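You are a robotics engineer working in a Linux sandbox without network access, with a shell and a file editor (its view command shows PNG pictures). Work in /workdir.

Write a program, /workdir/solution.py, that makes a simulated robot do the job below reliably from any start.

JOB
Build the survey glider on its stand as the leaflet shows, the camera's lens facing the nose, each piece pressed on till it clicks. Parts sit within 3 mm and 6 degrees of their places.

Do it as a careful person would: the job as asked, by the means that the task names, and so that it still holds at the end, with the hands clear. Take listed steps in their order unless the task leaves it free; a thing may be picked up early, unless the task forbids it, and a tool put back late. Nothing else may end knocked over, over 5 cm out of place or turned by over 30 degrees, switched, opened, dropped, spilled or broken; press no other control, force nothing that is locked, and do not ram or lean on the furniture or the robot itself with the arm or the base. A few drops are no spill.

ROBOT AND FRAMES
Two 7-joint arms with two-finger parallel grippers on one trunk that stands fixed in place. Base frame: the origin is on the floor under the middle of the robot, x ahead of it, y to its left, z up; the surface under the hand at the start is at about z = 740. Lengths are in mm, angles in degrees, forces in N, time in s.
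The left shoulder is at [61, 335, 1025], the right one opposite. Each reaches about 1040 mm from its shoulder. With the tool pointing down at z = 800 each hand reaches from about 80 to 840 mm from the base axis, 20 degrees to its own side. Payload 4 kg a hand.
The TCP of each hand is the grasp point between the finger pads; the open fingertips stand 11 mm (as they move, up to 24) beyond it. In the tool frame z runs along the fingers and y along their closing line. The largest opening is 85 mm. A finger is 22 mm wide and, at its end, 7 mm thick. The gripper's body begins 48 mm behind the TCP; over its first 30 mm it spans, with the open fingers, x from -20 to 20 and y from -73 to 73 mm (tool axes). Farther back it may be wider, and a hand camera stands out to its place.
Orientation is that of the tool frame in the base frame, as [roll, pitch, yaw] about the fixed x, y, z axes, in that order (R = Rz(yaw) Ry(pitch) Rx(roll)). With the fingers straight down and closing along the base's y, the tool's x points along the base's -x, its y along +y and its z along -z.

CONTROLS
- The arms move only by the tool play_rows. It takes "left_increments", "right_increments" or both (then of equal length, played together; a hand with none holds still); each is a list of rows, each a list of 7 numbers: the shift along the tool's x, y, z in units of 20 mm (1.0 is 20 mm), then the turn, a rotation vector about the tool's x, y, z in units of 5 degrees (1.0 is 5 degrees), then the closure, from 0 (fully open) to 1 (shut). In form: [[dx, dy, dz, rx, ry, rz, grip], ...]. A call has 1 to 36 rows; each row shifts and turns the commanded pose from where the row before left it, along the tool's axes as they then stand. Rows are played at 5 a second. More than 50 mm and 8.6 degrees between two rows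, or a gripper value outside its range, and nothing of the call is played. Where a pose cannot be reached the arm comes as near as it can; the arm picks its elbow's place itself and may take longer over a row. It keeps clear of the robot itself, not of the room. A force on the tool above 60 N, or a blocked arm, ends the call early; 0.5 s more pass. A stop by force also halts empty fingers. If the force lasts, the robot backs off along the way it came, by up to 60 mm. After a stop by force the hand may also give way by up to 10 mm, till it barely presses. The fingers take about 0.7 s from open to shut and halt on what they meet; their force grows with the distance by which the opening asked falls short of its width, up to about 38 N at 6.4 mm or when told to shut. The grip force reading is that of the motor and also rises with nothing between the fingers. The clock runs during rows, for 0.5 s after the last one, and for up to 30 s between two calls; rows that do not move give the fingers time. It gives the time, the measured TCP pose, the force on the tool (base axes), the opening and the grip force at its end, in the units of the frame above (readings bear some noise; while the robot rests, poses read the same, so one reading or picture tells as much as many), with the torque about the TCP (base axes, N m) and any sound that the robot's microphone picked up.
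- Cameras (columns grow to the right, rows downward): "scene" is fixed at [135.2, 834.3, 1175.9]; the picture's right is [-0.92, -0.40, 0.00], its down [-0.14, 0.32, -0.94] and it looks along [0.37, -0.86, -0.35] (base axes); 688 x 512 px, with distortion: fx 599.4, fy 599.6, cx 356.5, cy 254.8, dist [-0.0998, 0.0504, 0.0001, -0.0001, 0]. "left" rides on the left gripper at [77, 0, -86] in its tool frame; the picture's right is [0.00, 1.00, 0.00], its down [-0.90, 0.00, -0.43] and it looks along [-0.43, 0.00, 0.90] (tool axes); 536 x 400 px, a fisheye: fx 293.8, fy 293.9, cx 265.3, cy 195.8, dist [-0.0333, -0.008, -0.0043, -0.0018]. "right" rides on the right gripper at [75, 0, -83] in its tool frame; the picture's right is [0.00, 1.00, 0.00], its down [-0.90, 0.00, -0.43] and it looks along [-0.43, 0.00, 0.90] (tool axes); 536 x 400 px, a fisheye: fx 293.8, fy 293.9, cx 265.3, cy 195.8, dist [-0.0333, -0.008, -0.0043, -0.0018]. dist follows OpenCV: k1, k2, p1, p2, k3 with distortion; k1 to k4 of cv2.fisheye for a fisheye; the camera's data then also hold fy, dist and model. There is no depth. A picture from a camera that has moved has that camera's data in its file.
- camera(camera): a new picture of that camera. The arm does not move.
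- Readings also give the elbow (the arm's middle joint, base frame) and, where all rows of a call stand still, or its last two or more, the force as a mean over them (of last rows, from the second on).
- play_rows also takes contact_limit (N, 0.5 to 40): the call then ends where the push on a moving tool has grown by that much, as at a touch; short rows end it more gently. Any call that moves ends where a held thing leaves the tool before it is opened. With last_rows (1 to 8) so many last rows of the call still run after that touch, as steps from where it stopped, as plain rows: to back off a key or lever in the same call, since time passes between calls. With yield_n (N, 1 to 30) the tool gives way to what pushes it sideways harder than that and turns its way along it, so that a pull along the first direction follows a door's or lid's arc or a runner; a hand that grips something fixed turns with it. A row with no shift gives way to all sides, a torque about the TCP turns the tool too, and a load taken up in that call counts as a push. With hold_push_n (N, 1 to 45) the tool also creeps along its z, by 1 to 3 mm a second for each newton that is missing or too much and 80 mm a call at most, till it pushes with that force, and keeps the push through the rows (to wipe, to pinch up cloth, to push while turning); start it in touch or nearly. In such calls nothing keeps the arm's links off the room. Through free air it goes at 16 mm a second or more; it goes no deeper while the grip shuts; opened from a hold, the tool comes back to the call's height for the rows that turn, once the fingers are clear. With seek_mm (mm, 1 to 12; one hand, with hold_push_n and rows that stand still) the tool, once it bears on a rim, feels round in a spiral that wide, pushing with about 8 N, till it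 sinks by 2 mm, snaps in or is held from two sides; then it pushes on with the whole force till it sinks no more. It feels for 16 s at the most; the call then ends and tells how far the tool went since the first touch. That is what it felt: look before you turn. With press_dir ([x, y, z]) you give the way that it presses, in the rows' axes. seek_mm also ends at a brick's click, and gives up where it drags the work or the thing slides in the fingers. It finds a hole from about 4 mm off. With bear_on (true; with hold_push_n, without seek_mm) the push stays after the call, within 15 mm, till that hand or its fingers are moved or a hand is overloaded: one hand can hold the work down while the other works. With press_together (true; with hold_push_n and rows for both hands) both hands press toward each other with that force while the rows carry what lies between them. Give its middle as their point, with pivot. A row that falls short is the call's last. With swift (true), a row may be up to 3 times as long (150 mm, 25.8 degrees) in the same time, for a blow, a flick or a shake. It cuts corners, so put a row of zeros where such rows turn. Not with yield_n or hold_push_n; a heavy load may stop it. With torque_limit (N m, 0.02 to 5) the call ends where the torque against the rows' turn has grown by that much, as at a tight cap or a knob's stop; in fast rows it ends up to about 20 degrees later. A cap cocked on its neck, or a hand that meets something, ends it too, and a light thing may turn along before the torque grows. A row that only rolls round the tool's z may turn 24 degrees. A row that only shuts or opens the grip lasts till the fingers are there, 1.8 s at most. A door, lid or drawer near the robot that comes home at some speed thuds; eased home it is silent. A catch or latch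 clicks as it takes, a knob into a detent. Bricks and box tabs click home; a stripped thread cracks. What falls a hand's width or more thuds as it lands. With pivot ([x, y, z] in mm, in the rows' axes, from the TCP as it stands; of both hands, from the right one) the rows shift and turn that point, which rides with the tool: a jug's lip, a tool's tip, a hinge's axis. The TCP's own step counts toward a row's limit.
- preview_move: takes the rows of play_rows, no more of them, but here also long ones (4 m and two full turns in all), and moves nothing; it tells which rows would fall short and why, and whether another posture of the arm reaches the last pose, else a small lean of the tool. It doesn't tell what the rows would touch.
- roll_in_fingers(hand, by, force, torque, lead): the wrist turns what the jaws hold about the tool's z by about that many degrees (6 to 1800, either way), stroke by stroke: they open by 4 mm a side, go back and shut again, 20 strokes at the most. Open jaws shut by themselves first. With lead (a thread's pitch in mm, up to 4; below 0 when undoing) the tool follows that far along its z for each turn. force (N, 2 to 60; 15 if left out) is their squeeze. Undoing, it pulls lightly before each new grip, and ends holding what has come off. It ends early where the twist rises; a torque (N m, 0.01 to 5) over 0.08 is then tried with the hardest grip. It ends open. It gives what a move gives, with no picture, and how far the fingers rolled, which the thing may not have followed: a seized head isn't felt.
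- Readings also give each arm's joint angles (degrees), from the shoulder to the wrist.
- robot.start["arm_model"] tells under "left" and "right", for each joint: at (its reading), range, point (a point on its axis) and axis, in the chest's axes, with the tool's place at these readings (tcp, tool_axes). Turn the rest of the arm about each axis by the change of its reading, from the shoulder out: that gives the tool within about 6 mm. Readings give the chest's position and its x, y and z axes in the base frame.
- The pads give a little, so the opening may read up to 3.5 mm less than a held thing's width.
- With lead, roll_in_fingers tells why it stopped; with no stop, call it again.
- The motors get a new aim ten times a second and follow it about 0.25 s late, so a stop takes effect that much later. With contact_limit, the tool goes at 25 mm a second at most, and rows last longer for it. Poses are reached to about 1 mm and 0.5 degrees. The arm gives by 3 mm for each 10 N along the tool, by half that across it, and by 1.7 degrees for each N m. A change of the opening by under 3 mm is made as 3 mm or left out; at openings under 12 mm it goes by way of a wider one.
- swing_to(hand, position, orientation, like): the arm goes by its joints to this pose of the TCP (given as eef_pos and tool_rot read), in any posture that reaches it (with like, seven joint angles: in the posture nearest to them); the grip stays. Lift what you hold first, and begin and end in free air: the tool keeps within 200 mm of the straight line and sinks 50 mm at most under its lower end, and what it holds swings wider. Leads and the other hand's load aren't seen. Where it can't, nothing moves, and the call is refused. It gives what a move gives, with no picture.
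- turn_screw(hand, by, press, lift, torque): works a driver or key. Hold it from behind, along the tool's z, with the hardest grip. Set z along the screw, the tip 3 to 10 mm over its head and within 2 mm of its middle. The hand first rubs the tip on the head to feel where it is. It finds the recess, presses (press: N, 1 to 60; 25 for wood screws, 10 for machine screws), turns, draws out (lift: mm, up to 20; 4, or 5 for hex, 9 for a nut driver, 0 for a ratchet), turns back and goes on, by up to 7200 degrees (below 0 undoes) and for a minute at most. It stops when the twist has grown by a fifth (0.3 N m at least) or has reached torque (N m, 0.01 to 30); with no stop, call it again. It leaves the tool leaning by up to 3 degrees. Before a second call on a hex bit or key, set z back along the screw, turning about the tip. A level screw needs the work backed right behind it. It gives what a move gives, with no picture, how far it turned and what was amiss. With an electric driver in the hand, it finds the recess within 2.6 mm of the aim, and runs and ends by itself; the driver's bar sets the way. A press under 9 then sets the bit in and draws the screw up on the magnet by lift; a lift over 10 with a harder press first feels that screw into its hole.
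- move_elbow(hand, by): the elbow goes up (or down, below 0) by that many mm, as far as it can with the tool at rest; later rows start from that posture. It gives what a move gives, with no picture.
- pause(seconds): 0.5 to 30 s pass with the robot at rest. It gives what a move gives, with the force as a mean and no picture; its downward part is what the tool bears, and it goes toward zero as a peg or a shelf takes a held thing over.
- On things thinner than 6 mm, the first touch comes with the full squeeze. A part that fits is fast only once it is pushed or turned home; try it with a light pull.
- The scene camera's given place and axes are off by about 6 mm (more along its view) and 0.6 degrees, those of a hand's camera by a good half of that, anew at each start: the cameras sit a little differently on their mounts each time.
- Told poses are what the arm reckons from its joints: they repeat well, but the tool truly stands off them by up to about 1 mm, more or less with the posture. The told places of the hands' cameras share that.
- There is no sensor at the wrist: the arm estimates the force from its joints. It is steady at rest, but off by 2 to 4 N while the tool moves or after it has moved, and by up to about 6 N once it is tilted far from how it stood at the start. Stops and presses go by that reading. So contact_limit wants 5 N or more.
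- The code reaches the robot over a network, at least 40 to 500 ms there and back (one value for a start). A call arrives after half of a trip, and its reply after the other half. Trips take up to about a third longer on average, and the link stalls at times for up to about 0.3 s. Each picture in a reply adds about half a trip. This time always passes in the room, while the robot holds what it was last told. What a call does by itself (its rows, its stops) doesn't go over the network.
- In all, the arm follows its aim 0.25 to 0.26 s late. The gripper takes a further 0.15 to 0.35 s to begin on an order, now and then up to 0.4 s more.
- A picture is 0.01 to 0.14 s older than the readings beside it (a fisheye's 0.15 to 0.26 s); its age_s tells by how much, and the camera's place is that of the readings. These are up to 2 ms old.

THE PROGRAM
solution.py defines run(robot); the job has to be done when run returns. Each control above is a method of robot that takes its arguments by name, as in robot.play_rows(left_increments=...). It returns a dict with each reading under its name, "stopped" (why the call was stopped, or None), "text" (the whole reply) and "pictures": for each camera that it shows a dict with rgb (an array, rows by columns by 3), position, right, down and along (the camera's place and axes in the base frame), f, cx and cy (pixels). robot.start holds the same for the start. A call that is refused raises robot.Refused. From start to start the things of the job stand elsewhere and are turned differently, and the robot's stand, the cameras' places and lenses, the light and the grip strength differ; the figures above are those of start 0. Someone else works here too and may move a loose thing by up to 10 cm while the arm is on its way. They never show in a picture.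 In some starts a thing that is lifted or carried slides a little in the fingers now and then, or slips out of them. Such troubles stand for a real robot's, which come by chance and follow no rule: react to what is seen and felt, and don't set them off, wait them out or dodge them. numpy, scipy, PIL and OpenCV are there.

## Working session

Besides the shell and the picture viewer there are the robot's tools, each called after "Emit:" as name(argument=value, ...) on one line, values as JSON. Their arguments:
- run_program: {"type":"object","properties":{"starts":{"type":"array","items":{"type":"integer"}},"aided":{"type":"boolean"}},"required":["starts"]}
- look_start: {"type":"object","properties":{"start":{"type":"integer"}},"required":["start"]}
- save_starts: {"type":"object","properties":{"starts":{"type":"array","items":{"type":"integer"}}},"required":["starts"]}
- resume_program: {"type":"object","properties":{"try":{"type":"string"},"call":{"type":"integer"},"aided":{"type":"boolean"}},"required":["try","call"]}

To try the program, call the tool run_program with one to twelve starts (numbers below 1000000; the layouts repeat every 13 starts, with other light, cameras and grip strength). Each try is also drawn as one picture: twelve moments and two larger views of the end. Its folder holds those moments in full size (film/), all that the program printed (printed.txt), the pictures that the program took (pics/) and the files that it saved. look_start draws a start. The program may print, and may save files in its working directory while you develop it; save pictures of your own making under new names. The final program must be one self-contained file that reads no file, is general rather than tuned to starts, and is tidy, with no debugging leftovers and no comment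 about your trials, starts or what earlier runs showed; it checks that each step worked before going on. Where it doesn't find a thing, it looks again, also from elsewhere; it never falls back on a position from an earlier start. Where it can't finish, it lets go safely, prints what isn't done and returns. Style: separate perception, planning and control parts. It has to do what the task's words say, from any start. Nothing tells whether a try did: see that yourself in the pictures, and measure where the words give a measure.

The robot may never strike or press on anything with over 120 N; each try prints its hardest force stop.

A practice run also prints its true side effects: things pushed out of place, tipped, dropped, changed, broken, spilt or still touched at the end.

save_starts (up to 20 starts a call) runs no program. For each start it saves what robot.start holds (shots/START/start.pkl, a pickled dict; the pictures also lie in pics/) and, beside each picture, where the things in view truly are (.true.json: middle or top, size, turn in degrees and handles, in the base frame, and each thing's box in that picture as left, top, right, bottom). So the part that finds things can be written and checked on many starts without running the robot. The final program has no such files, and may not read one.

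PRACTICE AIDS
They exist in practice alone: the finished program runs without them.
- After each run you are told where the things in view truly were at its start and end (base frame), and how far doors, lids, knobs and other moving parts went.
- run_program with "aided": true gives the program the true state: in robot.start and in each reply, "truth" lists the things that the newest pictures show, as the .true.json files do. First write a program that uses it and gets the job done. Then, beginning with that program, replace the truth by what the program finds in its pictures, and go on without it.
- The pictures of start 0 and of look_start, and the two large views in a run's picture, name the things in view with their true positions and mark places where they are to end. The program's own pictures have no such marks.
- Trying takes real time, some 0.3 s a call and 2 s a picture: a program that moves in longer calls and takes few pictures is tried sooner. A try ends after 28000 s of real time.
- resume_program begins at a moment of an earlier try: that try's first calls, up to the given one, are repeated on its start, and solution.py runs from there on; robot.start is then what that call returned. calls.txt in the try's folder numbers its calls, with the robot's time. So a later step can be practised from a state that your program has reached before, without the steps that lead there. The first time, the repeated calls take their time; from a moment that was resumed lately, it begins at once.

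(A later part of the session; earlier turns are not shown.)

```bash
cd /workdir; cat src/c_vision.py src/c2_search.py
```

```text
# ======================================================================================================
# Perception: pictures, colours and outline fitting
# ======================================================================================================

BOARD_GREEN = np.array([81.0, 100.0, 88.7], np.float32)
LOOKS = {"dark": ["dark", "black", "neutral"]}  # Glossy black mirrors the lamp and its neighbours.


def board_colour(rgb):
    """The colour of the board in a picture, or None if it shows too little of it."""
    small = cv2.resize(rgb, None, fx=0.25, fy=0.25, interpolation=cv2.INTER_AREA).reshape(-1, 3) + 4.0
    red, blue = np.log(small[:, 0] / small[:, 1]), np.log(small[:, 2] / small[:, 1])
    green = (red < -0.03) & (red > -0.55) & (blue < 0.03) & (blue > -0.45) & (small[:, 1] > 35)
    return np.median(small[green], 0) if green.mean() > 0.03 else None


def likeness(colour, rgb):
    """How much (0 to 1) balanced pixels look like one of the kit's colours."""
    a, b = np.log(rgb[..., 0] / rgb[..., 1]), np.log(rgb[..., 2] / rgb[..., 1])
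    light = np.log(rgb.max(-1) / BOARD_GREEN[1])
    if colour == "blue":
        return ramp(b, 0.12, 0.3) * ramp(b - a, 0.25, 0.5)
    if colour == "red":
        return ramp(a, 0.15, 0.35) * ramp(b + 0.25 * a, -0.15, 0.0)
    if colour == "orange":
        return ramp(a, 0.3, 0.45) * ramp(-b - 0.25 * a, 0.0, 0.2)
    if colour == "yellow":
        return ramp(-b, 0.45, 0.7) * ramp(a, 0.48, 0.36)
    if colour == "teal":
        return ramp(-a, 0.35, 0.55) * ramp(b, 0.25, 0.15) * ramp(b - 0.25 * a, -0.16, -0.06)
    if colour == "green":
        return ramp(-a, 0.28, 0.42) * ramp(-b, 0.2, 0.32)
    if colour == "board":
        return ramp(-a, 0.04, 0.14) * ramp(-a, 0.6, 0.45) * ramp(b, 0.12, 0.02)
    if colour == "wood":
        return ramp(a, 0.0, 0.08) * ramp(a - b, 0.12, 0.25) * ramp(a, 0.5, 0.38)
    if colour == "black":
        return ramp(light, 0.2, -1.0) * np.maximum(ramp(a, -0.14, -0.04), ramp(light, -0.7, -1.1))
    neutral = ramp(a, -0.17, -0.07) * ramp(a - b, 0.33, 0.2) * ramp(b - a, 0.4, 0.25)
    if colour == "neutral":
        return neutral
    if colour == "white":
        return neutral * ramp(light, -0.3, 0.5)
    if colour == "grey":
        return np.maximum(neutral * ramp(light, 1.0, 0.6), ramp(light, -0.9, -1.3))
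    return np.maximum(neutral * ramp(light, 0.5, 0.2), ramp(light, -0.9, -1.3))


def pixel_grid(size):
    return np.stack(np.meshgrid(np.arange(size[1]), np.arange(size[0])), -1).astype(float)


class View:
    """A hand camera's fisheye picture, balanced on the board's green.

    mount is the camera's pose in the tool frame; hands are the (shape, pose) of the hands that may hide things.
    """

    def __init__(self, picture, tool, mount, green, hands=()):
        self.rgb = (picture["rgb"].astype(np.float32) + 4) * (BOARD_GREEN / green).astype(np.float32)
        self.focal = np.array([picture["f"], picture["fy"]])
        self.middle = np.array([picture["cx"], picture["cy"]])
        self.bend = np.asarray(picture["dist"], float)
        self.tool, self.mount, self.hands, self.maps = tool, mount, list(hands), {}

    @property
    def camera(self):
        return self.tool @ self.mount

    @property
    def eye(self):
        return self.camera[:3, 3]

    def seen_from(self, tool, hands):
        """The same picture, taken to be made with the hand elsewhere."""
        view = copy.copy(self)
        view.tool, view.hands = tool, hands
        return view

    def project(self, points):
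        local = apply(inverse(self.camera), points)
        off = np.maximum(np.hypot(local[..., 0], local[..., 1]), 1e-9)
        theta = np.minimum(np.arctan2(off, local[..., 2]), 1.35)
        bent = theta * np.polyval([*self.bend[::-1], 1], theta ** 2)
        return local[..., :2] * (bent / off)[..., None] * self.focal + self.middle

    def ground(self, pixels, height):
        """Where the rays through pixels meet a level plane; far away for those that don't."""
        off = (pixels - self.middle) / self.focal
        theta = np.linspace(0, 1.35, 200)
        theta = np.interp(np.linalg.norm(off, axis=-1), theta * np.polyval([*self.bend[::-1], 1], theta ** 2), theta)
        rays = np.concatenate([unit(off) * np.sin(theta)[..., None], np.cos(theta)[..., None]], -1)
        rays = rays @ self.camera[:3, :3].T
        return self.eye + rays * (height - self.eye[2]) / np.minimum(rays[..., 2:], -1e-3)

    def patch(self, solid, place):
        """The polygon that a solid covers in the picture."""
        points = apply(place, solid.skin if solid.radius > 60 else solid.corners)
        return cv2.convexHull(self.project(points).astype(np.float32))[:, 0]

    def uncovered(self, things, margin=2):
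        """The mask of the pixels that show neither a hand nor one of these (shape, pose)."""
        pixels = pixel_grid(self.rgb.shape)
        mask = self.shows(pixels).astype(np.uint8)
        for shape, place in [*things, *self.hands]:
            for solid in shape.solids:
                if (apply(place, solid.centre) - self.eye) @ self.camera[:3, 2] > 15:
                    cv2.fillConvexPoly(mask, self.patch(solid, place).round().astype(np.int32), 0)
        return cv2.erode(mask, np.ones((2 * margin + 1,) * 2, np.uint8)) > 0

    def alike(self, colour):
        if colour not in self.maps:
            self.maps[colour] = likeness(colour, cv2.GaussianBlur(self.rgb, (0, 0), 0.8)).astype(np.float32)
        return self.maps[colour]

    def shows(self, pixels, margin=4):
        height, width = self.rgb.shape[:2]
        inside = (pixels > margin).all(-1) & (pixels < [width - margin, height - margin]).all(-1)
        return inside & (np.linalg.norm(pixels - self.middle, axis=-1) < 0.53 * width - margin)

    def sample(self, pixels):
        """The colours at a 2-D array of pixels."""
        return cv2.remap(self.rgb, pixels.astype(np.float32), None, cv2.INTER_LINEAR,
                         borderMode=cv2.BORDER_REPLICATE)


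@dataclass
class Body:
    """A shape being fitted. It is expected at prior, within slack (mm, then degrees) along the given axes."""
    shape: Shape
    place: np.ndarray
    slack: tuple = (20, 20, 20, 30, 30, 30)
    axes: np.ndarray = field(default_factory=lambda: np.eye(3))
    pivot: np.ndarray = None
    support: float = 0.0
    evidence: float = 0.0
    seen: float = 0.0
    traces: list = None

    def __post_init__(self):
        self.prior = self.place.copy()
        self.pivot = self.shape.centre if self.pivot is None else np.asarray(self.pivot, float)

    def beats(self, other, margin):
        """Whether this fit explains clearly more than another, and not just by hiding more of its outline."""
        return self.evidence > other.evidence + margin and self.support * self.seen > other.support * other.seen


def outline(view, shape, place, blockers=()):
    """The visible points of a shape's outline, as a list of (solid, indices into its points)."""
    eye = apply(inverse(place), view.eye)
    found, aims, colours = [], [], []
    for solid in shape.solids:
        if solid.colour is not None:
            facing = np.einsum("ijk,ik->ij", solid.sides, eye - solid.points) > 0
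            index = np.nonzero(facing[:, 0] != facing[:, 1])[0]
            index = index[view.shows(view.project(apply(place, solid.points[index])))]
            found.append((solid, index))
            aims.append(solid.points[index] + 0.5 * outward(solid, index, eye))
            colours += [solid.colour] * len(index)
    aims, colours = apply(place, np.vstack(aims)) - view.eye, np.array(colours, str)
    rays, depth = unit(aims), np.linalg.norm(aims, axis=1)
    free = np.ones(len(rays), bool)
    for other, other_place in [(shape, place), *blockers, *view.hands]:
        there = inverse(other_place)
        other_eye, other_rays = apply(there, view.eye), rays @ there[:3, :3].T
        for solid in other.solids:
            entry = solid.entry(other_eye, other_rays)
            free &= ~((entry < depth - 1) | (np.isfinite(entry) & (colours == solid.colour)))
    splits = np.split(free, np.cumsum([len(index) for _, index in found])[:-1])
    return [(solid, index[keep]) for (solid, index), keep in zip(found, splits) if keep.any()]


def outward(solid, index, eye):
    """Unit vectors across the line of sight that point out of a solid at points of its outline."""
    normal = unit(np.cross(solid.steps[index], solid.points[index] - eye))
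    return normal * np.sign((normal * solid.sides[index].sum(1)).sum(1))[:, None]


def ending(alike):
    """How clearly (0 to 1) a likeness ends at each step of some profiles, leaving out four steps at either end."""
    inner = np.maximum(alike[:, 1:-7], np.maximum(alike[:, 2:-6], alike[:, 3:-5]))
    outer = np.minimum(alike[:, 6:-2], alike[:, 7:-1])
    return ramp(inner - outer, -0.1, 0.6) * (0.25 + 0.75 * inner)


class Trace:
    """The outline of a body in one view, and the edges of the picture that go with it."""

    def __init__(self, view, body, blockers):
        self.view, self.body = view, body
        self.parts = outline(view, body.shape, body.place, blockers)
        eye = apply(inverse(body.place), view.eye)
        none = [np.zeros((0, 3))]
        self.points = np.vstack(none + [solid.points[index] for solid, index in self.parts])
        steps = np.vstack(none + [solid.steps[index] for solid, index in self.parts])
        out = np.vstack(none + [outward(solid, index, eye) for solid, index in self.parts])
        self.colours = np.array([solid.colour for solid, index in self.parts for _ in index], str)
        pixels = self.pixels()
        along = self.pixels(steps) - pixels
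        self.length = np.linalg.norm(along, axis=1)
        self.normal = unit(along[:, ::-1] * [1, -1])
        self.normal *= np.sign((self.normal * (self.pixels(out) - pixels)).sum(1))[:, None]
        self.edges, self.trust = pixels, np.zeros(len(pixels))

    def pixels(self, aside=0.0):
        return self.view.project(apply(self.body.place, self.points + aside))

    def search(self, reach):
        """Looks across the outline, up to reach pixels, for the edge where the body's colour ends."""
        if not len(self.points):
            return
        pixels, steps = self.pixels(), np.arange(-reach - 4, reach + 5)
        line = pixels[:, None] + steps[:, None] * self.normal[:, None]
        side = (self.normal[:, ::-1] * [0.7, -0.7])[:, None]
        profile = (self.view.sample(line + side) + self.view.sample(line - side)) / 2
        change = np.linalg.norm(profile[:, 2:] - profile[:, :-2], axis=2) / (profile[:, 1:-1].mean(2) + 60)
        before, here, after = change[:, 2:-4], change[:, 3:-3], change[:, 4:-2]
        trust = np.zeros(here.shape)
        for colour in np.unique(self.colours):
            rows = self.colours == colour
            trust[rows] = np.max([ending(likeness(look, profile[rows])) for look in LOOKS.get(colour, [colour])], 0)
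        trust *= ((here >= before) & (here > after)) * ramp(here, 0.03, 0.14)
        merit = trust * np.sqrt(here) * np.exp(-0.6 * (steps[4:-4] / reach) ** 2)
        pick = np.arange(len(line)), merit.argmax(1)
        fine = 0.5 * (after[pick] - before[pick]) / np.maximum(2 * here[pick] - before[pick] - after[pick], 1e-6)
        self.edges = pixels + (steps[4:-4][pick[1]] + np.clip(fine, -0.5, 0.5))[:, None] * self.normal
        self.trust = trust[pick]

    def misses(self):
        return ((self.edges - self.pixels()) * self.normal).sum(1)

    def slopes(self, pivot):
        """How the outline moves across itself for a shift of the body and for a turn about a point (base axes)."""
        points = apply(self.body.place, self.points)
        pixels = self.view.project(points + np.vstack([np.zeros(3), 0.1 * np.eye(3)])[:, None])
        by_shift = 10 * ((pixels[1:] - pixels[0]) * self.normal).sum(-1).T
        return np.hstack([by_shift, np.radians(np.cross(points - pivot, by_shift))])

    def weights(self, spread):
        return self.trust * np.minimum(self.length / 3, 1.5) / ((1 + (self.misses() / spread) ** 2) * (0.3 + spread)) ** 2


def fit(bodies, views, blockers=(), reaches=(10, 5, 3, 2), loose=()):
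    """Moves the bodies till their outlines lie on the edges in all views, and rates each body.

    loose lists (views, slack): the common mount of these views is fitted too, within that slack about the TCP.
    """
    group = {view: len(bodies) + i for i, (members, _) in enumerate(loose) for view in members}
    mounts = [members[0].mount for members, _ in loose]
    for reach in reaches:
        traces = [(i, Trace(view, body, [*blockers, *[(b.shape, b.place) for b in bodies if b is not body]]))
                  for i, body in enumerate(bodies) for view in views]
        for spread in (0.7 * reach, 0.35 * reach):
            for _, trace in traces:
                trace.search(reach)
            for _ in range(2):
                stiffness = [np.kron(np.eye(2), b.axes) / np.square(b.slack) @ np.kron(np.eye(2), b.axes.T) for b in bodies]
                stiffness += [np.diag(1 / np.square(slack)) for _, slack in loose]
                matrix = block_diag(*stiffness)
                pull = matrix @ np.concatenate(
                    [offset(b.place, b.prior, b.pivot) for b in bodies]
                    + [offset(np.eye(4), mount @ inverse(members[0].mount)) for mount, (members, _) in zip(mounts, loose)])
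                for i, trace in traces:
                    slopes = np.zeros((len(trace.points), len(pull) // 6, 6))
                    slopes[:, i] = trace.slopes(apply(bodies[i].place, bodies[i].pivot))
                    if trace.view in group:
                        tool = trace.view.tool
                        slopes[:, group[trace.view]] = -trace.slopes(tool[:3, 3]) @ np.kron(np.eye(2), tool[:3, :3])
                    slopes = slopes.reshape(-1, len(pull))
                    weighted = slopes.T * trace.weights(spread)
                    matrix, pull = matrix + weighted @ slopes, pull + weighted @ trace.misses()
                steps = np.linalg.solve(matrix, pull).reshape(-1, 6)
                for body, step in zip(bodies, steps):
                    body.place = shift(step[:3]) @ turn(step[3:], apply(body.place, body.pivot)) @ body.place
                for view, i in group.items():
                    view.mount = shift(steps[i, :3]) @ turn(steps[i, 3:]) @ view.mount
    for i, body in enumerate(bodies):
        rate(body, [trace for j, trace in traces if j == i])


def rate(body, traces):
    """Sets how many pixels of a body's outline are in view, the share of them that lies on edges, and the
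    evidence for the body: what lies on edges less what doesn't, with the small second colours counted extra."""
    length = np.concatenate([trace.length for trace in traces])
    colours = np.concatenate([trace.colours for trace in traces])
    agree = np.concatenate([trace.trust * np.exp(-0.5 * (trace.misses() / 1.1) ** 2) for trace in traces])
    body.traces, body.seen = traces, float(length.sum())
    body.support = float(length @ agree / max(body.seen, 1.0))
    body.evidence = float(length * np.where(colours == body.shape.solids[0].colour, 1, 2) @ (agree - 0.35))

# ======================================================================================================
# Perception: finding things
# ======================================================================================================

def calibrate_on_pads(views):
    """Shifts the common mount of one open hand's views till the finger pads stand where the pictures show them."""
    rest = Shape([solid for i, solid in enumerate(fingers(85).solids) if i not in (0, 5)])
    pads = Body(PADS, np.eye(4), (6, 6, 6, 0.01, 0.01, 0.01))
    fit([pads], [view.seen_from(np.eye(4), [(rest, np.eye(4))]) for view in views], reaches=(20, 12, 6, 3, 2))
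    for view in views:
        view.mount = shift(-pads.place[:3, 3]) @ view.mount


def calibrate_on_board(board, view_sets):
    """Turns each hand's mount about the pads till all views agree on the board. Gives the board's pose."""
    body = Body(Shape(BOARD.solids + RACK.solids), board, (5, 5, 0.1, 0.01, 0.01, 2))
    fit([body], sum(view_sets, []), reaches=(6, 4, 3),
        loose=[(views, (0.01, 0.01, 0.01, 0.1, 0.1, 0.1)) for views in view_sets])
    return body.place


def top_view(views, colour, corner, cell, size):
    """A map of the board's plane: for each cell, how much of the views that show it see the colour there (0 to 1)."""
    cells = np.dstack([pixel_grid(size) * cell + corner, np.full(size, BOARD_TOP)])
    total, weight = np.zeros(size), np.full(size, 1e-3)
    for view in views:
        pixels = view.project(cells).astype(np.float32)
        free = view.uncovered([]).astype(np.float32)
        share = cv2.remap(free, pixels, None, cv2.INTER_NEAREST) * unit(view.eye - cells)[..., 2] ** 4
        total, weight = total + share * cv2.remap(view.alike(colour), pixels, None, cv2.INTER_LINEAR), weight + share
    return (total / weight).astype(np.float32)


def find_board(views):
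    """The pose of the board, with x pointing away from the robot, or None."""
    corner, cell = np.array([0.0, -800.0]), 5.0
    green, tried = top_view(views, "board", corner, cell, (320, 220)), []
    for yaw in range(-30, 31, 2):
        points = np.dstack([(pixel_grid((201, 141)) - (70, 100)) * cell, np.zeros((201, 141))])
        inside, near = (over_board(points, turn(Z * yaw), margin) for margin in (-4, 25))
        _, score, _, at = cv2.minMaxLoc(cv2.matchTemplate(green, (2.0 * inside - near).astype(np.float32), cv2.TM_CCORR))
        tried.append((score, shift((*(np.add(at, (70, 100)) * cell + corner), BOARD_TOP)) @ turn(Z * yaw)))
    board = Body(Shape(BOARD.solids + RACK.solids), max(tried, key=lambda entry: entry[0])[1], (30, 30, 0.01, 0.01, 0.01, 10))
    fit([board], views, reaches=(20, 10, 5, 3))
    return board.place if board.support > 0.2 else None


def find_leaflet(views, board):
    """The pose of the leaflet, which leans on its easel behind the board."""
    across, up = np.meshgrid(np.linspace(-1.15, 1.15, 17), np.linspace(-0.15, 1.15, 11))
    points = np.stack([148 * up, 210 * across, 8 + 257 * up], -1).reshape(-1, 3)
    sign = np.where((np.abs(across) < 1) & (up > 0) & (up < 1), 1.0, -1.0).ravel()
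    places = [board @ shift((x, y, TABLE_TOP - BOARD_TOP)) @ turn(Z * yaw) for x in range(130, 280, 15)
              for y in range(-210, 211, 20) for yaw in range(-20, 21, 5)]
    points, scores = np.array([apply(place, points) for place in places]), 0.0
    for view in views:
        paper = (cv2.blur(view.alike("white"), (7, 7)) - 0.35) * view.uncovered([])
        seen = cv2.remap(paper, view.project(points).astype(np.float32), None, cv2.INTER_NEAREST)
        scores = scores + seen @ sign
    leaflet = Body(LEAFLET, places[np.argmax(scores)], (15, 15, 0.01, 0.01, 0.01, 5))
    fit([leaflet], views, reaches=(12, 6, 3))
    return leaflet.place


def beyond_board(points, board, margin=0.0):
    """How far points lie outside the board's outline, once that is widened by a margin; 0 inside."""
    return np.maximum(np.abs(apply(inverse(board), points)[..., :2]) - np.add((150, 390), margin), 0).max(-1)


def over_board(points, board, margin=0.0):
    return beyond_board(points, board, margin) == 0


def ground_level(points, board, margin=0.0):
    return np.where(over_board(points, board, margin), BOARD_TOP, TABLE_TOP)


def filled(view, colour):
    """The likeness of a view's pixels to a colour, with the beam's holes and rings filled in."""
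    size = 15 if colour == "red" else 3
    return cv2.morphologyEx(view.alike(colour), cv2.MORPH_CLOSE, cv2.getStructuringElement(cv2.MORPH_ELLIPSE, (size,) * 2))


def patches(view, colour, free, board):
    """The pixels of each patch of a colour on or near the board."""
    mask = cv2.morphologyEx(((filled(view, colour) > 0.5) & free).astype(np.uint8), cv2.MORPH_OPEN, np.ones((3, 3), np.uint8))
    count, labels, stats, _ = cv2.connectedComponentsWithStats(mask)
    for label in np.nonzero(stats[1:, cv2.CC_STAT_AREA] >= 40)[0] + 1:
        pixels = np.argwhere(labels == label)[:, ::-1]
        points = view.ground(pixels, BOARD_TOP + 8)
        keep = over_board(points, board @ shift(X * 60), 160) & (unit(view.eye - points)[:, 2] > 0.6)
        if keep.sum() >= 40:
            yield pixels[keep]


def stencils(view, shape, place, zoom):
    """Pictures of a shape, one for each of its colours: +1 on it, -1 just around it. Also their corner's pixel."""
    solids = sorted(shape.solids, key=lambda solid: -np.linalg.norm(apply(place, solid.centre) - view.eye))
    polygons = [view.patch(solid, place) * zoom for solid in solids]
    corner = np.floor(np.vstack(polygons).min(0)) - 3
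    size = (np.ceil(np.vstack(polygons).max(0)) + 4 - corner).astype(int)
    covered = np.zeros(size[::-1], np.uint8)
    for polygon in polygons:
        cv2.fillConvexPoly(covered, ((polygon - corner) * 8).round().astype(np.int32), 1, shift=3)
    rim = cv2.dilate(covered, np.ones((5, 5), np.uint8)) - covered
    return (covered - 0.7 * rim).astype(np.float32), corner


def levels(view, pixels, known, board):
    """The heights at which a patch may lie: that of the ground, and that of any known (shape, pose) behind it."""
    spots = view.ground(pixels[::len(pixels) // 40], BOARD_TOP + 8)
    rays, ground = unit(spots - view.eye), float(ground_level(spots.mean(0), board))
    tops = view.eye[2] + rays[:, 2] * first_hit(view.eye, rays, known)
    raised = tops[np.isfinite(tops) & (tops > ground + 6)]
    return [ground] + ([float(np.median(raised))] if len(raised) > 0.25 * len(tops) else [])


def guesses(view, kind, pixels, free, level):
    """Poses in which a kind of piece, resting at a height, would cover a patch; best first."""
    spot = view.ground(pixels.mean(0), level + 8)
    size = kind.shape.radius * view.focal[0] / np.linalg.norm(spot - view.eye)
    if not 0.08 * size ** 2 < len(pixels) < 14 * size ** 2:
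        return []
    zoom = min(1.0, 30 / size)
    low, high = (pixels.min(0) - 2 * size - 12) * zoom, (pixels.max(0) + 2 * size + 12) * zoom
    picture = cv2.warpAffine(cv2.GaussianBlur((filled(view, kind.colour) - 0.5) * free, (0, 0), 0.4 / zoom),
                             np.array([[zoom, 0, -low[0]], [0, zoom, -low[1]]]), tuple(np.ceil(high - low).astype(int)))
    found = []
    for rank, up in enumerate(kind.ups):
        tried = []
        for yaw in np.linspace(0, 360, 4 * int(np.clip(kind.shape.radius / 5, 6, 18)), endpoint=False):
            place = shift((*spot[:2], level)) @ turn(Z * yaw) @ kind.resting(up)
            stencil, corner = stencils(view, kind.shape, place, zoom)
            if (np.array(stencil.shape) <= picture.shape).all():
                _, score, _, at = cv2.minMaxLoc(cv2.matchTemplate(picture, stencil, cv2.TM_CCORR))
                middle = apply(place, kind.shape.centre)
                moved = view.ground(view.project(middle) + (at + low - corner) / zoom, middle[2])
                tried.append((2 * score / np.abs(stencil).sum(), yaw, shift(moved - middle) @ place))
        kept = []
        for score, yaw, place in sorted(tried, key=lambda entry: -entry[0]):
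            if score > 0.3 and len(kept) < (4 if rank == 0 else 2) and not any(similar(kind, place, p) for _, p in kept):
                kept.append((score - 0.03 * (rank > 0), place))
        found += kept
    found.sort(key=lambda entry: -entry[0])
    return [place for score, place in found if score > found[0][0] - 0.15]


def similar(kind, a, b):
    """Whether two poses of a piece differ so little that a fit would lead from one to the other."""
    return any(distance < 10 and twist < 35
               for distance, twist in (apart(a @ twin, b, kind.shape.centre) for twin in kind.twins))


def best_views(views, shape, place, count=4):
    """Those of the views that show a placed shape, nearest first."""
    middle = apply(place, shape.centre)
    showing = [view for view in views if view.shows(view.project(middle), 12)]
    return sorted(showing, key=lambda view: np.linalg.norm(middle - view.eye))[:count]


def refine(kind, place, views, blockers, slack=(15, 15, 4, 5, 5, 20)):
    """The fitted body of a piece that lies near a pose."""
    body = Body(kind.shape, place, slack)
    views = best_views(views, kind.shape, place)
    if views:
        fit([body], views, blockers, reaches=(8, 4, 3, 2))
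    return body


def end_over_end(kind, place):
    """The pose of a pin with its ends changed over."""
    return place @ turn(Y * 180, kind.shape.centre)


def credit(kind, body):
    """The evidence for a fitted piece, with a bonus if it lies the usual way up."""
    usual = min(angle(body.place[2, :3] @ twin[:3, :3], kind.ups[0]) for twin in kind.twins) < 45
    return body.evidence + 0.03 * body.seen * usual


def remeasure(kind, place, views, blockers):
    """Like refine, but also tries the poses that a fit can't reach: slid along the piece, or turned to look alike."""
    best = refine(kind, place, views, blockers)
    lengthwise = np.eye(3)[np.ptp(kind.shape.corners, axis=0).argmax()]
    for slide in (10, -10):
        if best.support < 0.7:
            rival = refine(kind, best.place @ shift(slide * lengthwise), views, blockers)
            best = rival if rival.evidence > best.evidence + 3 else best
    rivals = [refine(kind, best.place @ turn(vector, kind.shape.centre), views, blockers) for vector in kind.mix_ups]
    return max([best, *rivals], key=lambda body: credit(kind, body) + 3 * (body is best))


def sightings(colour, views, known, board):
    """The patches of a colour that no known (shape, pose) explains, as (view, pixels, free mask), clearest first."""
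    confusing = [(shape, place) for shape, place in known if shape is LEAFLET or shape is not RACK
                 and (colour == "dark" or any(solid.colour == colour for solid in shape.solids))]
    found = []
    for view in views:
        free, whole = view.uncovered(confusing), view.uncovered([], 5)
        for pixels in patches(view, colour, free, board):
            spot = view.ground(pixels.mean(0), BOARD_TOP)
            cut, outside = not whole[pixels[:, 1], pixels[:, 0]].all(), not over_board(spot, board)
            found.append((np.linalg.norm(spot - view.eye) + 200 * cut + 200 * outside, view, pixels, free))
    return [sighting[1:] for sighting in sorted(found, key=lambda sighting: sighting[0])]


def discover(wanted, views, known, board):
    """Finds pieces of one colour beside the known (shape, pose); wanted lists a kind for each piece.

    Gives (kind, body): first the sure finds, then doubtful ones that don't overlap these.
    """
    wanted, sure, doubtful, tried_spots = list(wanted), [], [], []
    for view, pixels, free in sightings(wanted[0].colour, views, known, board):
        while wanted:
            taken = [(kind.shape, body.place) for kind, body in sure]
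            free = free & view.uncovered(taken)
            pixels = pixels[free[pixels[:, 1], pixels[:, 0]]]
            spot = view.ground(pixels.mean(0), BOARD_TOP + 8) if len(pixels) >= 40 else None
            if spot is None or sum(np.linalg.norm(spot - tried_spot) < 15 for tried_spot in tried_spots) >= 2:
                break
            tried_spots.append(spot)
            tried = [(kind, refine(kind, place, views, known + taken)) for kind in KINDS if kind.colour == wanted[0].colour
                     for level in levels(view, pixels, known, board) for place in guesses(view, kind, pixels, free, level)]
            kind, body = max(tried, key=lambda entry: credit(*entry), default=(None, None))
            if kind not in wanted or body.support < 0.3:
                break
            body = remeasure(kind, body.place, views, known + taken)
            if body.support < 0.62 or not over_board(body.place[:3, 3], board, 20) and body.support < 0.7:
                doubtful += [(kind, body)] * (body.support > 0.42)
                break
            sure.append((kind, body))
            wanted.remove(kind)
    for kind, body in sorted(doubtful, key=lambda entry: -entry[1].evidence):
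        if kind in wanted and gap(kind.shape, body.place, [(k.shape, b.place) for k, b in sure]) > -3:
            sure.append((kind, body))
            wanted.remove(kind)
    return sure
```

```bash
cd /workdir; cat src/c3_measure.py src/d_arms.py src/f_control.py
```

```text
# ======================================================================================================
# Perception: measuring a lying, held or seated piece
# ======================================================================================================

OTHER_ARM_SLACK = (2, 2, 2, 0.25, 0.25, 0.25)


def support_in(body, view):
    """The share of a fitted body's outline that lies on edges in one of its views; 1 if that shows too little."""
    part, traces = copy.copy(body), [trace for trace in body.traces or () if trace.view is view]
    if traces:
        rate(part, traces)
    return part.support if traces and part.seen > 60 else 1.0


def brought_to_rest(kind, body, view, board, things):
    """A lying piece's pose, laid flat if it nearly is and moved along the line of sight till it rests on something.

    The fitted pose stays as it is if the picture speaks against that.
    """
    middle, up = apply(body.place, kind.shape.centre), body.place[:3, :3] @ kind.way_up(body.place[2, :3])
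    sight = unit(middle - view.eye)

    def lowered(place, supports):
        hover = min(gap(kind.shape, place, [(GROUND, board)]), max(gap(kind.shape, place, supports), 0))
        return shift(sight * hover / -sight[2]) @ place

    place = lowered(turn(unit(np.cross(up, Z)) * angle(up, Z), middle) @ body.place, [])
    if angle(up, Z) > 7 or gap(kind.shape, place, things) < -1:
        place = lowered(body.place, things)
    rested = refine(kind, place, [view], things, (5, 5, 0.05, 0.1, 0.1, 10))
    return rested.place if rested.support > support_in(body, view) - 0.18 else body.place


def held_body(kind, inside, own, views, blockers, loose):
    """The fitted body of a piece in the fingers of the hand that took the view own, and its pose in that hand.

    It can slide and tip only along the pads, and the farther it seems to have done so, the clearer that has to be.
    The mounts of the loose views are taken to be a little off.
    """
    def fitted(start):
        copies = {view: copy.copy(view) for view in views}
        slack = (2.5, 2 if own in loose else 0.8, 2.5, 2, 3, 4)
        body = Body(kind.shape, own.tool @ start, slack, own.tool[:3, :3], apply(inverse(start), 15 * Z))
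        fit([body], list(copies.values()), blockers, loose=[([copies[view]], OTHER_ARM_SLACK) for view in loose])
        body.evidence -= np.dot(apart(body.place, own.tool @ inside, body.pivot), (1.5, 0.8))
        worst = min(support_in(body, view) for view in copies.values())
        return body, own.mount @ inverse(copies[own].camera) @ body.place, worst

    best = fitted(inside)
    tips = [turn(tip * Y, 15 * Z) for tip in (8, -8, 17, -17, 28, -28)]
    for change in [shift(6 * way) for way in (Z, -Z, X, -X)] + tips:
        if best[2] < (0.75 if len(views) > 1 else 0.6):
            rival = fitted(change @ inside)
            best = rival if rival[2] > 0.45 and rival[0].beats(best[0], 5) else best
    return best[:2]


def is_reversed(body, blockers):
    """Whether the collar of a fitted long pin fits better with the ends changed over."""
    rival = Body(body.shape, end_over_end(LONG_PIN, body.place), (1, 1, 1, 1, 1, 1))
    fit([rival], [trace.view for trace in body.traces], blockers, reaches=(3, 2))
    return rival.evidence > body.evidence + 25


@functools.lru_cache(None)
def assembly(parts):
    """One shape for some (kind, seat), in the beam's frame."""
    return Shape([Solid(solid.colour, solid.corners + seat, 3 if solid.radius > 60 else 2)
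                  for kind, seat in parts for solid in kind.shape.solids])


def glider_body(built, base):
    """The stand with all that is built on it, to be fitted. It stands level on the board."""
    level = frame(base[:3, 1], Z, (*base[:2, 3], BOARD_TOP + POST_HEIGHT))
    return Body(assembly(tuple(built)), level, (8, 8, 1.5, 0.4, 0.4, 3), pivot=(0, 0, 0))


def seated_body(step, place, views, blockers):
    """The fitted body of a piece that should sit at a pose, but may stand anywhere up its stroke."""
    best = None
    for height in np.arange(0, step.stroke + 5, 7):
        if best is None or best.support < 0.6:
            body = Body(step.kind.shape, shift(height * Z) @ place, (2, 2, 5, 2, 2, 4), pivot=(0, 0, 0))
            fit([body], views, blockers, reaches=(8, 4, 3, 2))
            best = body if best is None or body.evidence > best.evidence + 8 else best
    return best

# ======================================================================================================
# Planning: reach and paths
# ======================================================================================================

SIDE = {"left": 1, "right": -1}
SHOULDER = np.array([61.0, 335.0, 1025.0])
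UPPER_ARM, FOREARM, WRIST_TO_TCP = 420.8, 314.3, 309.5
SWIVELS = np.array([5.0, 15, 25, 35, 45])
JOINT_AXES = np.array([-Z, Y, Z, Y, Z, Y, Z])
JOINT_LIMITS = np.array([168.0, 120, 168, 143, 168, 115, 170])
SIDEWAYS_ROOM, ELBOW_SAG = 620.0, 40.0


def other(hand):
    return "left" if hand == "right" else "right"


def signed_angles(a, b, axis):
    return np.degrees(np.arctan2((np.cross(a, b) * axis).sum(-1), (a * b).sum(-1)))


@dataclass
class Posture:
    """A way for an arm to hold a pose. The strain is 0 in comfort and over 1 out of reach."""
    joints: np.ndarray
    elbow: np.ndarray
    wrist: np.ndarray
    strain: float


def posture(hand, tool):
    """The easiest posture with the elbow up and a little out. The right arm mirrors the left one."""
    mirror = np.diag([1, SIDE[hand], 1, 1])
    tool = mirror @ tool @ mirror
    wrist = tool[:3, 3] - WRIST_TO_TCP * tool[:3, 2]
    span, line = np.linalg.norm(wrist - SHOULDER), unit(wrist - SHOULDER)
    along = np.clip((UPPER_ARM ** 2 - FOREARM ** 2 + span ** 2) / (2 * span), 0, UPPER_ARM - 0.1)
    up = unit(Z - line * line[2])
    around = np.outer(np.cos(np.radians(SWIVELS)), up) + np.outer(np.sin(np.radians(SWIVELS)), np.cross(up, line))
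    elbows = SHOULDER + along * line + np.sqrt(UPPER_ARM ** 2 - along ** 2) * around
    upper, fore, point = unit(elbows - SHOULDER), unit(wrist - elbows), tool[:3, 2]
    lift, bend, nod = unit(np.cross(Z, upper)), unit(np.cross(upper, fore)), unit(np.cross(fore, point))
    joints = np.column_stack([signed_angles(lift, Y, Z), signed_angles(Z, upper, lift),
                              signed_angles(lift, bend, upper), signed_angles(upper, fore, bend),
                              signed_angles(bend, nod, fore), signed_angles(fore, point, nod),
                              signed_angles(nod, -tool[:3, 1], point)])
    rise = np.degrees(np.arcsin(line[2]) + np.arccos(along / UPPER_ARM))
    strains = [(np.abs(joints[:, 4]) - 70) / 60, (joints[:, 5] - 95) / 18, (np.abs(SWIVELS - 25) - 10) / 40,
               1 + (np.maximum(elbows[:, 1], wrist[1]) - SIDEWAYS_ROOM) / 50]
    usual = joints[len(SWIVELS) // 2]
    common = max(0, (span - 690) / 41, (330 - span) / 65, (rise - 78) / 20, (32 - usual[5]) / 20, (abs(usual[6]) - 115) / 40)
    strains = np.maximum(np.max(strains, 0), common)
    best = np.argmin(strains + np.abs(SWIVELS - 25) / 1000)
    return Posture(joints[best], apply(mirror, elbows[best]), apply(mirror, wrist), float(strains[best]))


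def linkage(joints):
    """The left arm's joint axes, elbow and wrist (with the tool's axes) at some joint angles."""
    rotations = list(itertools.accumulate(Rotation.from_rotvec(JOINT_AXES * np.radians(joints)[:, None]).as_matrix(), np.dot))
    elbow = SHOULDER + UPPER_ARM * rotations[2][:, 2]
    wrist = pose(rotations[6] * [-1, -1, 1], elbow + FOREARM * rotations[4][:, 2])
    return np.einsum("ijk,ik->ij", rotations, JOINT_AXES), elbow, wrist


def follow(hand, joints, poses):
    """The joint angles after an arm has gone through some poses with the least motion, as its controller does.

    None if it comes near a joint's end, a straight wrist or the side of the room, nearer than it already is.
    """
    def margins(joints, elbow):
        return np.r_[JOINT_LIMITS - np.abs(joints), joints[3] - 12, np.abs(joints[[1, 5]]) - 8, (SIDEWAYS_ROOM + 20 - elbow[1]) / 5,
                     (elbow[2] - SHOULDER[2] - 60) / 5]

    mirror = np.diag([1, SIDE[hand], 1, 1])
    axes, elbow, wrist = linkage(joints)
    least = np.minimum(margins(joints, elbow) - 4, 0)
    for tool in poses:
        levers = wrist[:3, 3] - np.array([SHOULDER] * 3 + [elbow] + [wrist[:3, 3]] * 3)
        slopes = np.vstack([np.radians(np.cross(axes, levers)).T, axes.T])
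        joints = joints + np.linalg.pinv(slopes) @ offset(wrist, mirror @ tool @ mirror @ shift(-Z * WRIST_TO_TCP))
        axes, elbow, wrist = linkage(joints)
        if (margins(joints, elbow) < least).any():
            return None
    return joints


def settled(hand, joints, tool):
    """The joint angles at a pose once a sagging elbow has been lifted; None if the wrist is flipped or wound up."""
    easiest = posture(hand, tool)
    if joints is None or joints[5] < 0 or np.abs(joints - easiest.joints)[[4, 6]].max() > 100:
        return None
    return easiest.joints if easiest.elbow[2] - linkage(joints)[1][2] > ELBOW_SAG else joints


def home(hand):
    """Where a hand waits, high up on its own side."""
    return frame(SIDE[hand] * X * -1, -Z, (480, 370 * SIDE[hand], 1060))


def swing_and_roll(start, goal, roll_near=0.0):
    """The rotation vector that swings the fingers the short way, and the roll about them that is left to do."""
    swing = unit(np.cross(start[:3, 2], goal[:3, 2])) * angle(start[:3, 2], goal[:3, 2])
    roll = signed_angles((turn(swing) @ start)[:3, 0], goal[:3, 0], goal[:3, 2])
    return swing, float(roll_near + (roll - roll_near + 180) % 360 - 180)


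def between(start, goal, step, step_angle, roll_near=0.0):
    """Poses along a straight line from start to goal; the hand rolls the way round that is nearer to roll_near."""
    swing, roll = swing_and_roll(start, goal, roll_near)
    way = goal[:3, 3] - start[:3, 3]
    count = int(np.ceil(max(np.linalg.norm(way) / step, np.hypot(roll, np.linalg.norm(swing)) / step_angle, 1)))
    return [pose((turn(swing * s) @ start @ turn(Z * roll * s))[:3, :3], start[:3, 3] + way * s)
            for s in np.arange(count + 1) / count]

# ======================================================================================================
# Control: the arms and the cameras
# ======================================================================================================

PRESS_FORCE = 35.0


class Mishap(Exception):
    """Something did not go as planned; the step can be tried again."""


class Slip(Mishap):
    """The held piece has left the fingers."""


class Rig:
    """Moves the two arms and keeps their latest readings."""

    def __init__(self, robot):
        self.robot, self.reading, self.sounds = robot, robot.start, []
        self.aim = {hand: self.tool(hand) for hand in SIDE}
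        self.closure = dict.fromkeys(SIDE, 0.0)

    def tool(self, hand):
        rotation = Rotation.from_euler("xyz", self.reading[f"{hand}_tool_rot"], degrees=True)
        return pose(rotation.as_matrix(), self.reading[f"{hand}_eef_pos"])

    def opening(self, hand):
        return float(self.reading[f"{hand}_grip_width"])

    def joints(self, hand):
        return np.array(self.reading[f"{hand}_joint angles"])

    def call(self, control, **arguments):
        """Uses one of the robot's controls; keeps the readings, and the sounds of pieces snapping on or popping off."""
        try:
            self.reading = getattr(self.robot, control)(**arguments)
        except self.robot.Refused as refusal:
            raise Mishap(f"the robot refuses: {refusal}") from refusal
        self.sounds += re.findall("snap|pop", " ".join(re.findall("heard:.*", self.reading["text"])))

    def rows(self, hand, poses):
        steps = [inverse(a) @ b for a, b in zip(poses, poses[1:])]
        return [[*map(float, step[:3, 3] / 20), *map(float, turn_between(np.eye(4), step) / 5), self.closure[hand]]
                for step in steps]

    def still(self, hand, count):
        return [[0.0] * 6 + [self.closure[hand]] for _ in range(count)]

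    def play(self, hand, rows, **options):
        """Plays rows, and tells whether all of them ran."""
        for first in range(0, len(rows), 36):
            self.call("play_rows", **{f"{hand}_increments": rows[first:first + 36]}, **options)
            if self.reading["stopped"] or "out of reach" in self.reading["text"]:
                self.aim[hand] = self.tool(hand)
                if "left the tool" in (self.reading["stopped"] or ""):
                    raise Slip("the piece has slipped out of the fingers")
                return False
        return True

    def can_go(self, hand, legs):
        """Asks the robot whether the hand can follow some legs (pose, roll)."""
        for step in (40, 80, 160, 320):
            poses = [self.aim[hand]]
            for goal, roll in legs:
                poses += between(poses[-1], goal, step, step / 5, roll)[1:]
            if len(poses) <= 37:
                break
        try:
            return "fall short" not in self.robot.preview_move(**{f"{hand}_increments": self.rows(hand, poses)})["text"]
        except self.robot.Refused:
            return False

    def move(self, hand, goal, step=40.0, roll=0.0, **options):
        """Goes straight to a pose, rolling by about that much, and tells whether it got there."""
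        for roll_near in (roll, 0.0):
            poses = between(self.aim[hand], goal, step, min(8.0, step / 3), roll_near)
            ran = self.play(hand, self.rows(hand, poses) + self.still(hand, 2), **options)
            tool = self.tool(hand)
            distance, twist = apart(tool, goal)
            arrived = distance < 4 and twist < 3
            self.aim[hand] = between(goal, tool, distance / 1.9 + 1e-6, 90)[1] if ran and arrived else tool
            if arrived or not ran or distance > 15:
                break
        return arrived

    def swing(self, hand, goal):
        """Goes by the joints to a pose in free air, in the easiest posture, and tells whether it got there."""
        orientation = Rotation.from_matrix(goal[:3, :3]).as_euler("xyz", degrees=True)
        with contextlib.suppress(Mishap):
            self.call("swing_to", hand=hand, position=goal[:3, 3].tolist(), orientation=orientation.tolist(),
                      like=posture(hand, goal).joints.tolist())
        self.aim[hand] = self.tool(hand)
        return apart(self.tool(hand), goal)[0] < 10

    def lift_elbow(self, hand):
        """Brings an elbow that has sagged to the side back up, away from the room."""
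        sag = posture(hand, self.tool(hand)).elbow[2] - self.reading[f"{hand}_elbow"][2]
        if sag > ELBOW_SAG:
            with contextlib.suppress(Mishap):
                self.call("move_elbow", hand=hand, by=float(sag))

    def order_opening(self, hand, opening):
        """Has the fingers go to an opening during the next rows; 0 grips with the whole force."""
        self.closure[hand] = float(np.clip(1 - opening / FULL_OPENING, 0, 1))

    def set_opening(self, hand, opening):
        """Waits for the fingers to get to an opening; a second time if a stop by force has halted them."""
        self.order_opening(hand, opening)
        if not self.play(hand, self.still(hand, 3)):
            self.play(hand, self.still(hand, 5))

    def feel_in(self, hand, seek):
        """Goes down, feels round that far for the hole and presses."""
        down = (-Z @ self.tool(hand)[:3, :3]).tolist()
        self.play(hand, self.still(hand, 5), hold_push_n=PRESS_FORCE, seek_mm=seek, press_dir=down)
        self.play(hand, self.still(hand, 1))
        self.aim[hand] = self.tool(hand)

    def push_down(self, hand, depth):
        """Goes down by about that much, till the push is firm."""
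        way = between(self.aim[hand], shift(-Z * (depth + 32)) @ self.aim[hand], max(2, (depth + 32) / 35), 5)
        if self.play(hand, self.rows(hand, way), contact_limit=40):
            self.aim[hand] = way[-1]
            self.move(hand, self.tool(hand), 10)


class Eyes:
    """Takes views with the hand cameras, and keeps what is known of these."""

    def __init__(self, rig):
        self.rig = rig
        self.told = {hand: inverse(rig.tool(hand)) @ self.camera(rig.reading["pictures"][hand]) for hand in SIDE}
        self.mount, self.green = dict(self.told), dict.fromkeys(SIDE, BOARD_GREEN)

    @staticmethod
    def camera(picture):
        return frame(picture["down"], picture["along"], picture["position"])

    def view(self, hand, picture=None):
        rig = self.rig
        picture = picture or rig.robot.camera(camera=hand)["pictures"][hand]
        green = board_colour(picture["rgb"])
        self.green[hand] = self.green[hand] if green is None else green
        hands = [(fingers(rig.opening(hand)), rig.tool(hand)), (gripper(rig.opening(other(hand))), rig.tool(other(hand)))]
        return View(picture, self.camera(picture) @ inverse(self.told[hand]), self.mount[hand], self.green[hand], hands)

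    def calibrate(self, views):
        """Finds the true mounts from each hand's views, taken with open fingers. Gives the board's pose, or None."""
        for hand in SIDE:
            calibrate_on_pads(views[hand])
        board = find_board(views["left"] + views["right"])
        if board is not None:
            board = calibrate_on_board(board, list(views.values()))
            self.mount = {hand: views[hand][0].mount for hand in SIDE}
        return board
```

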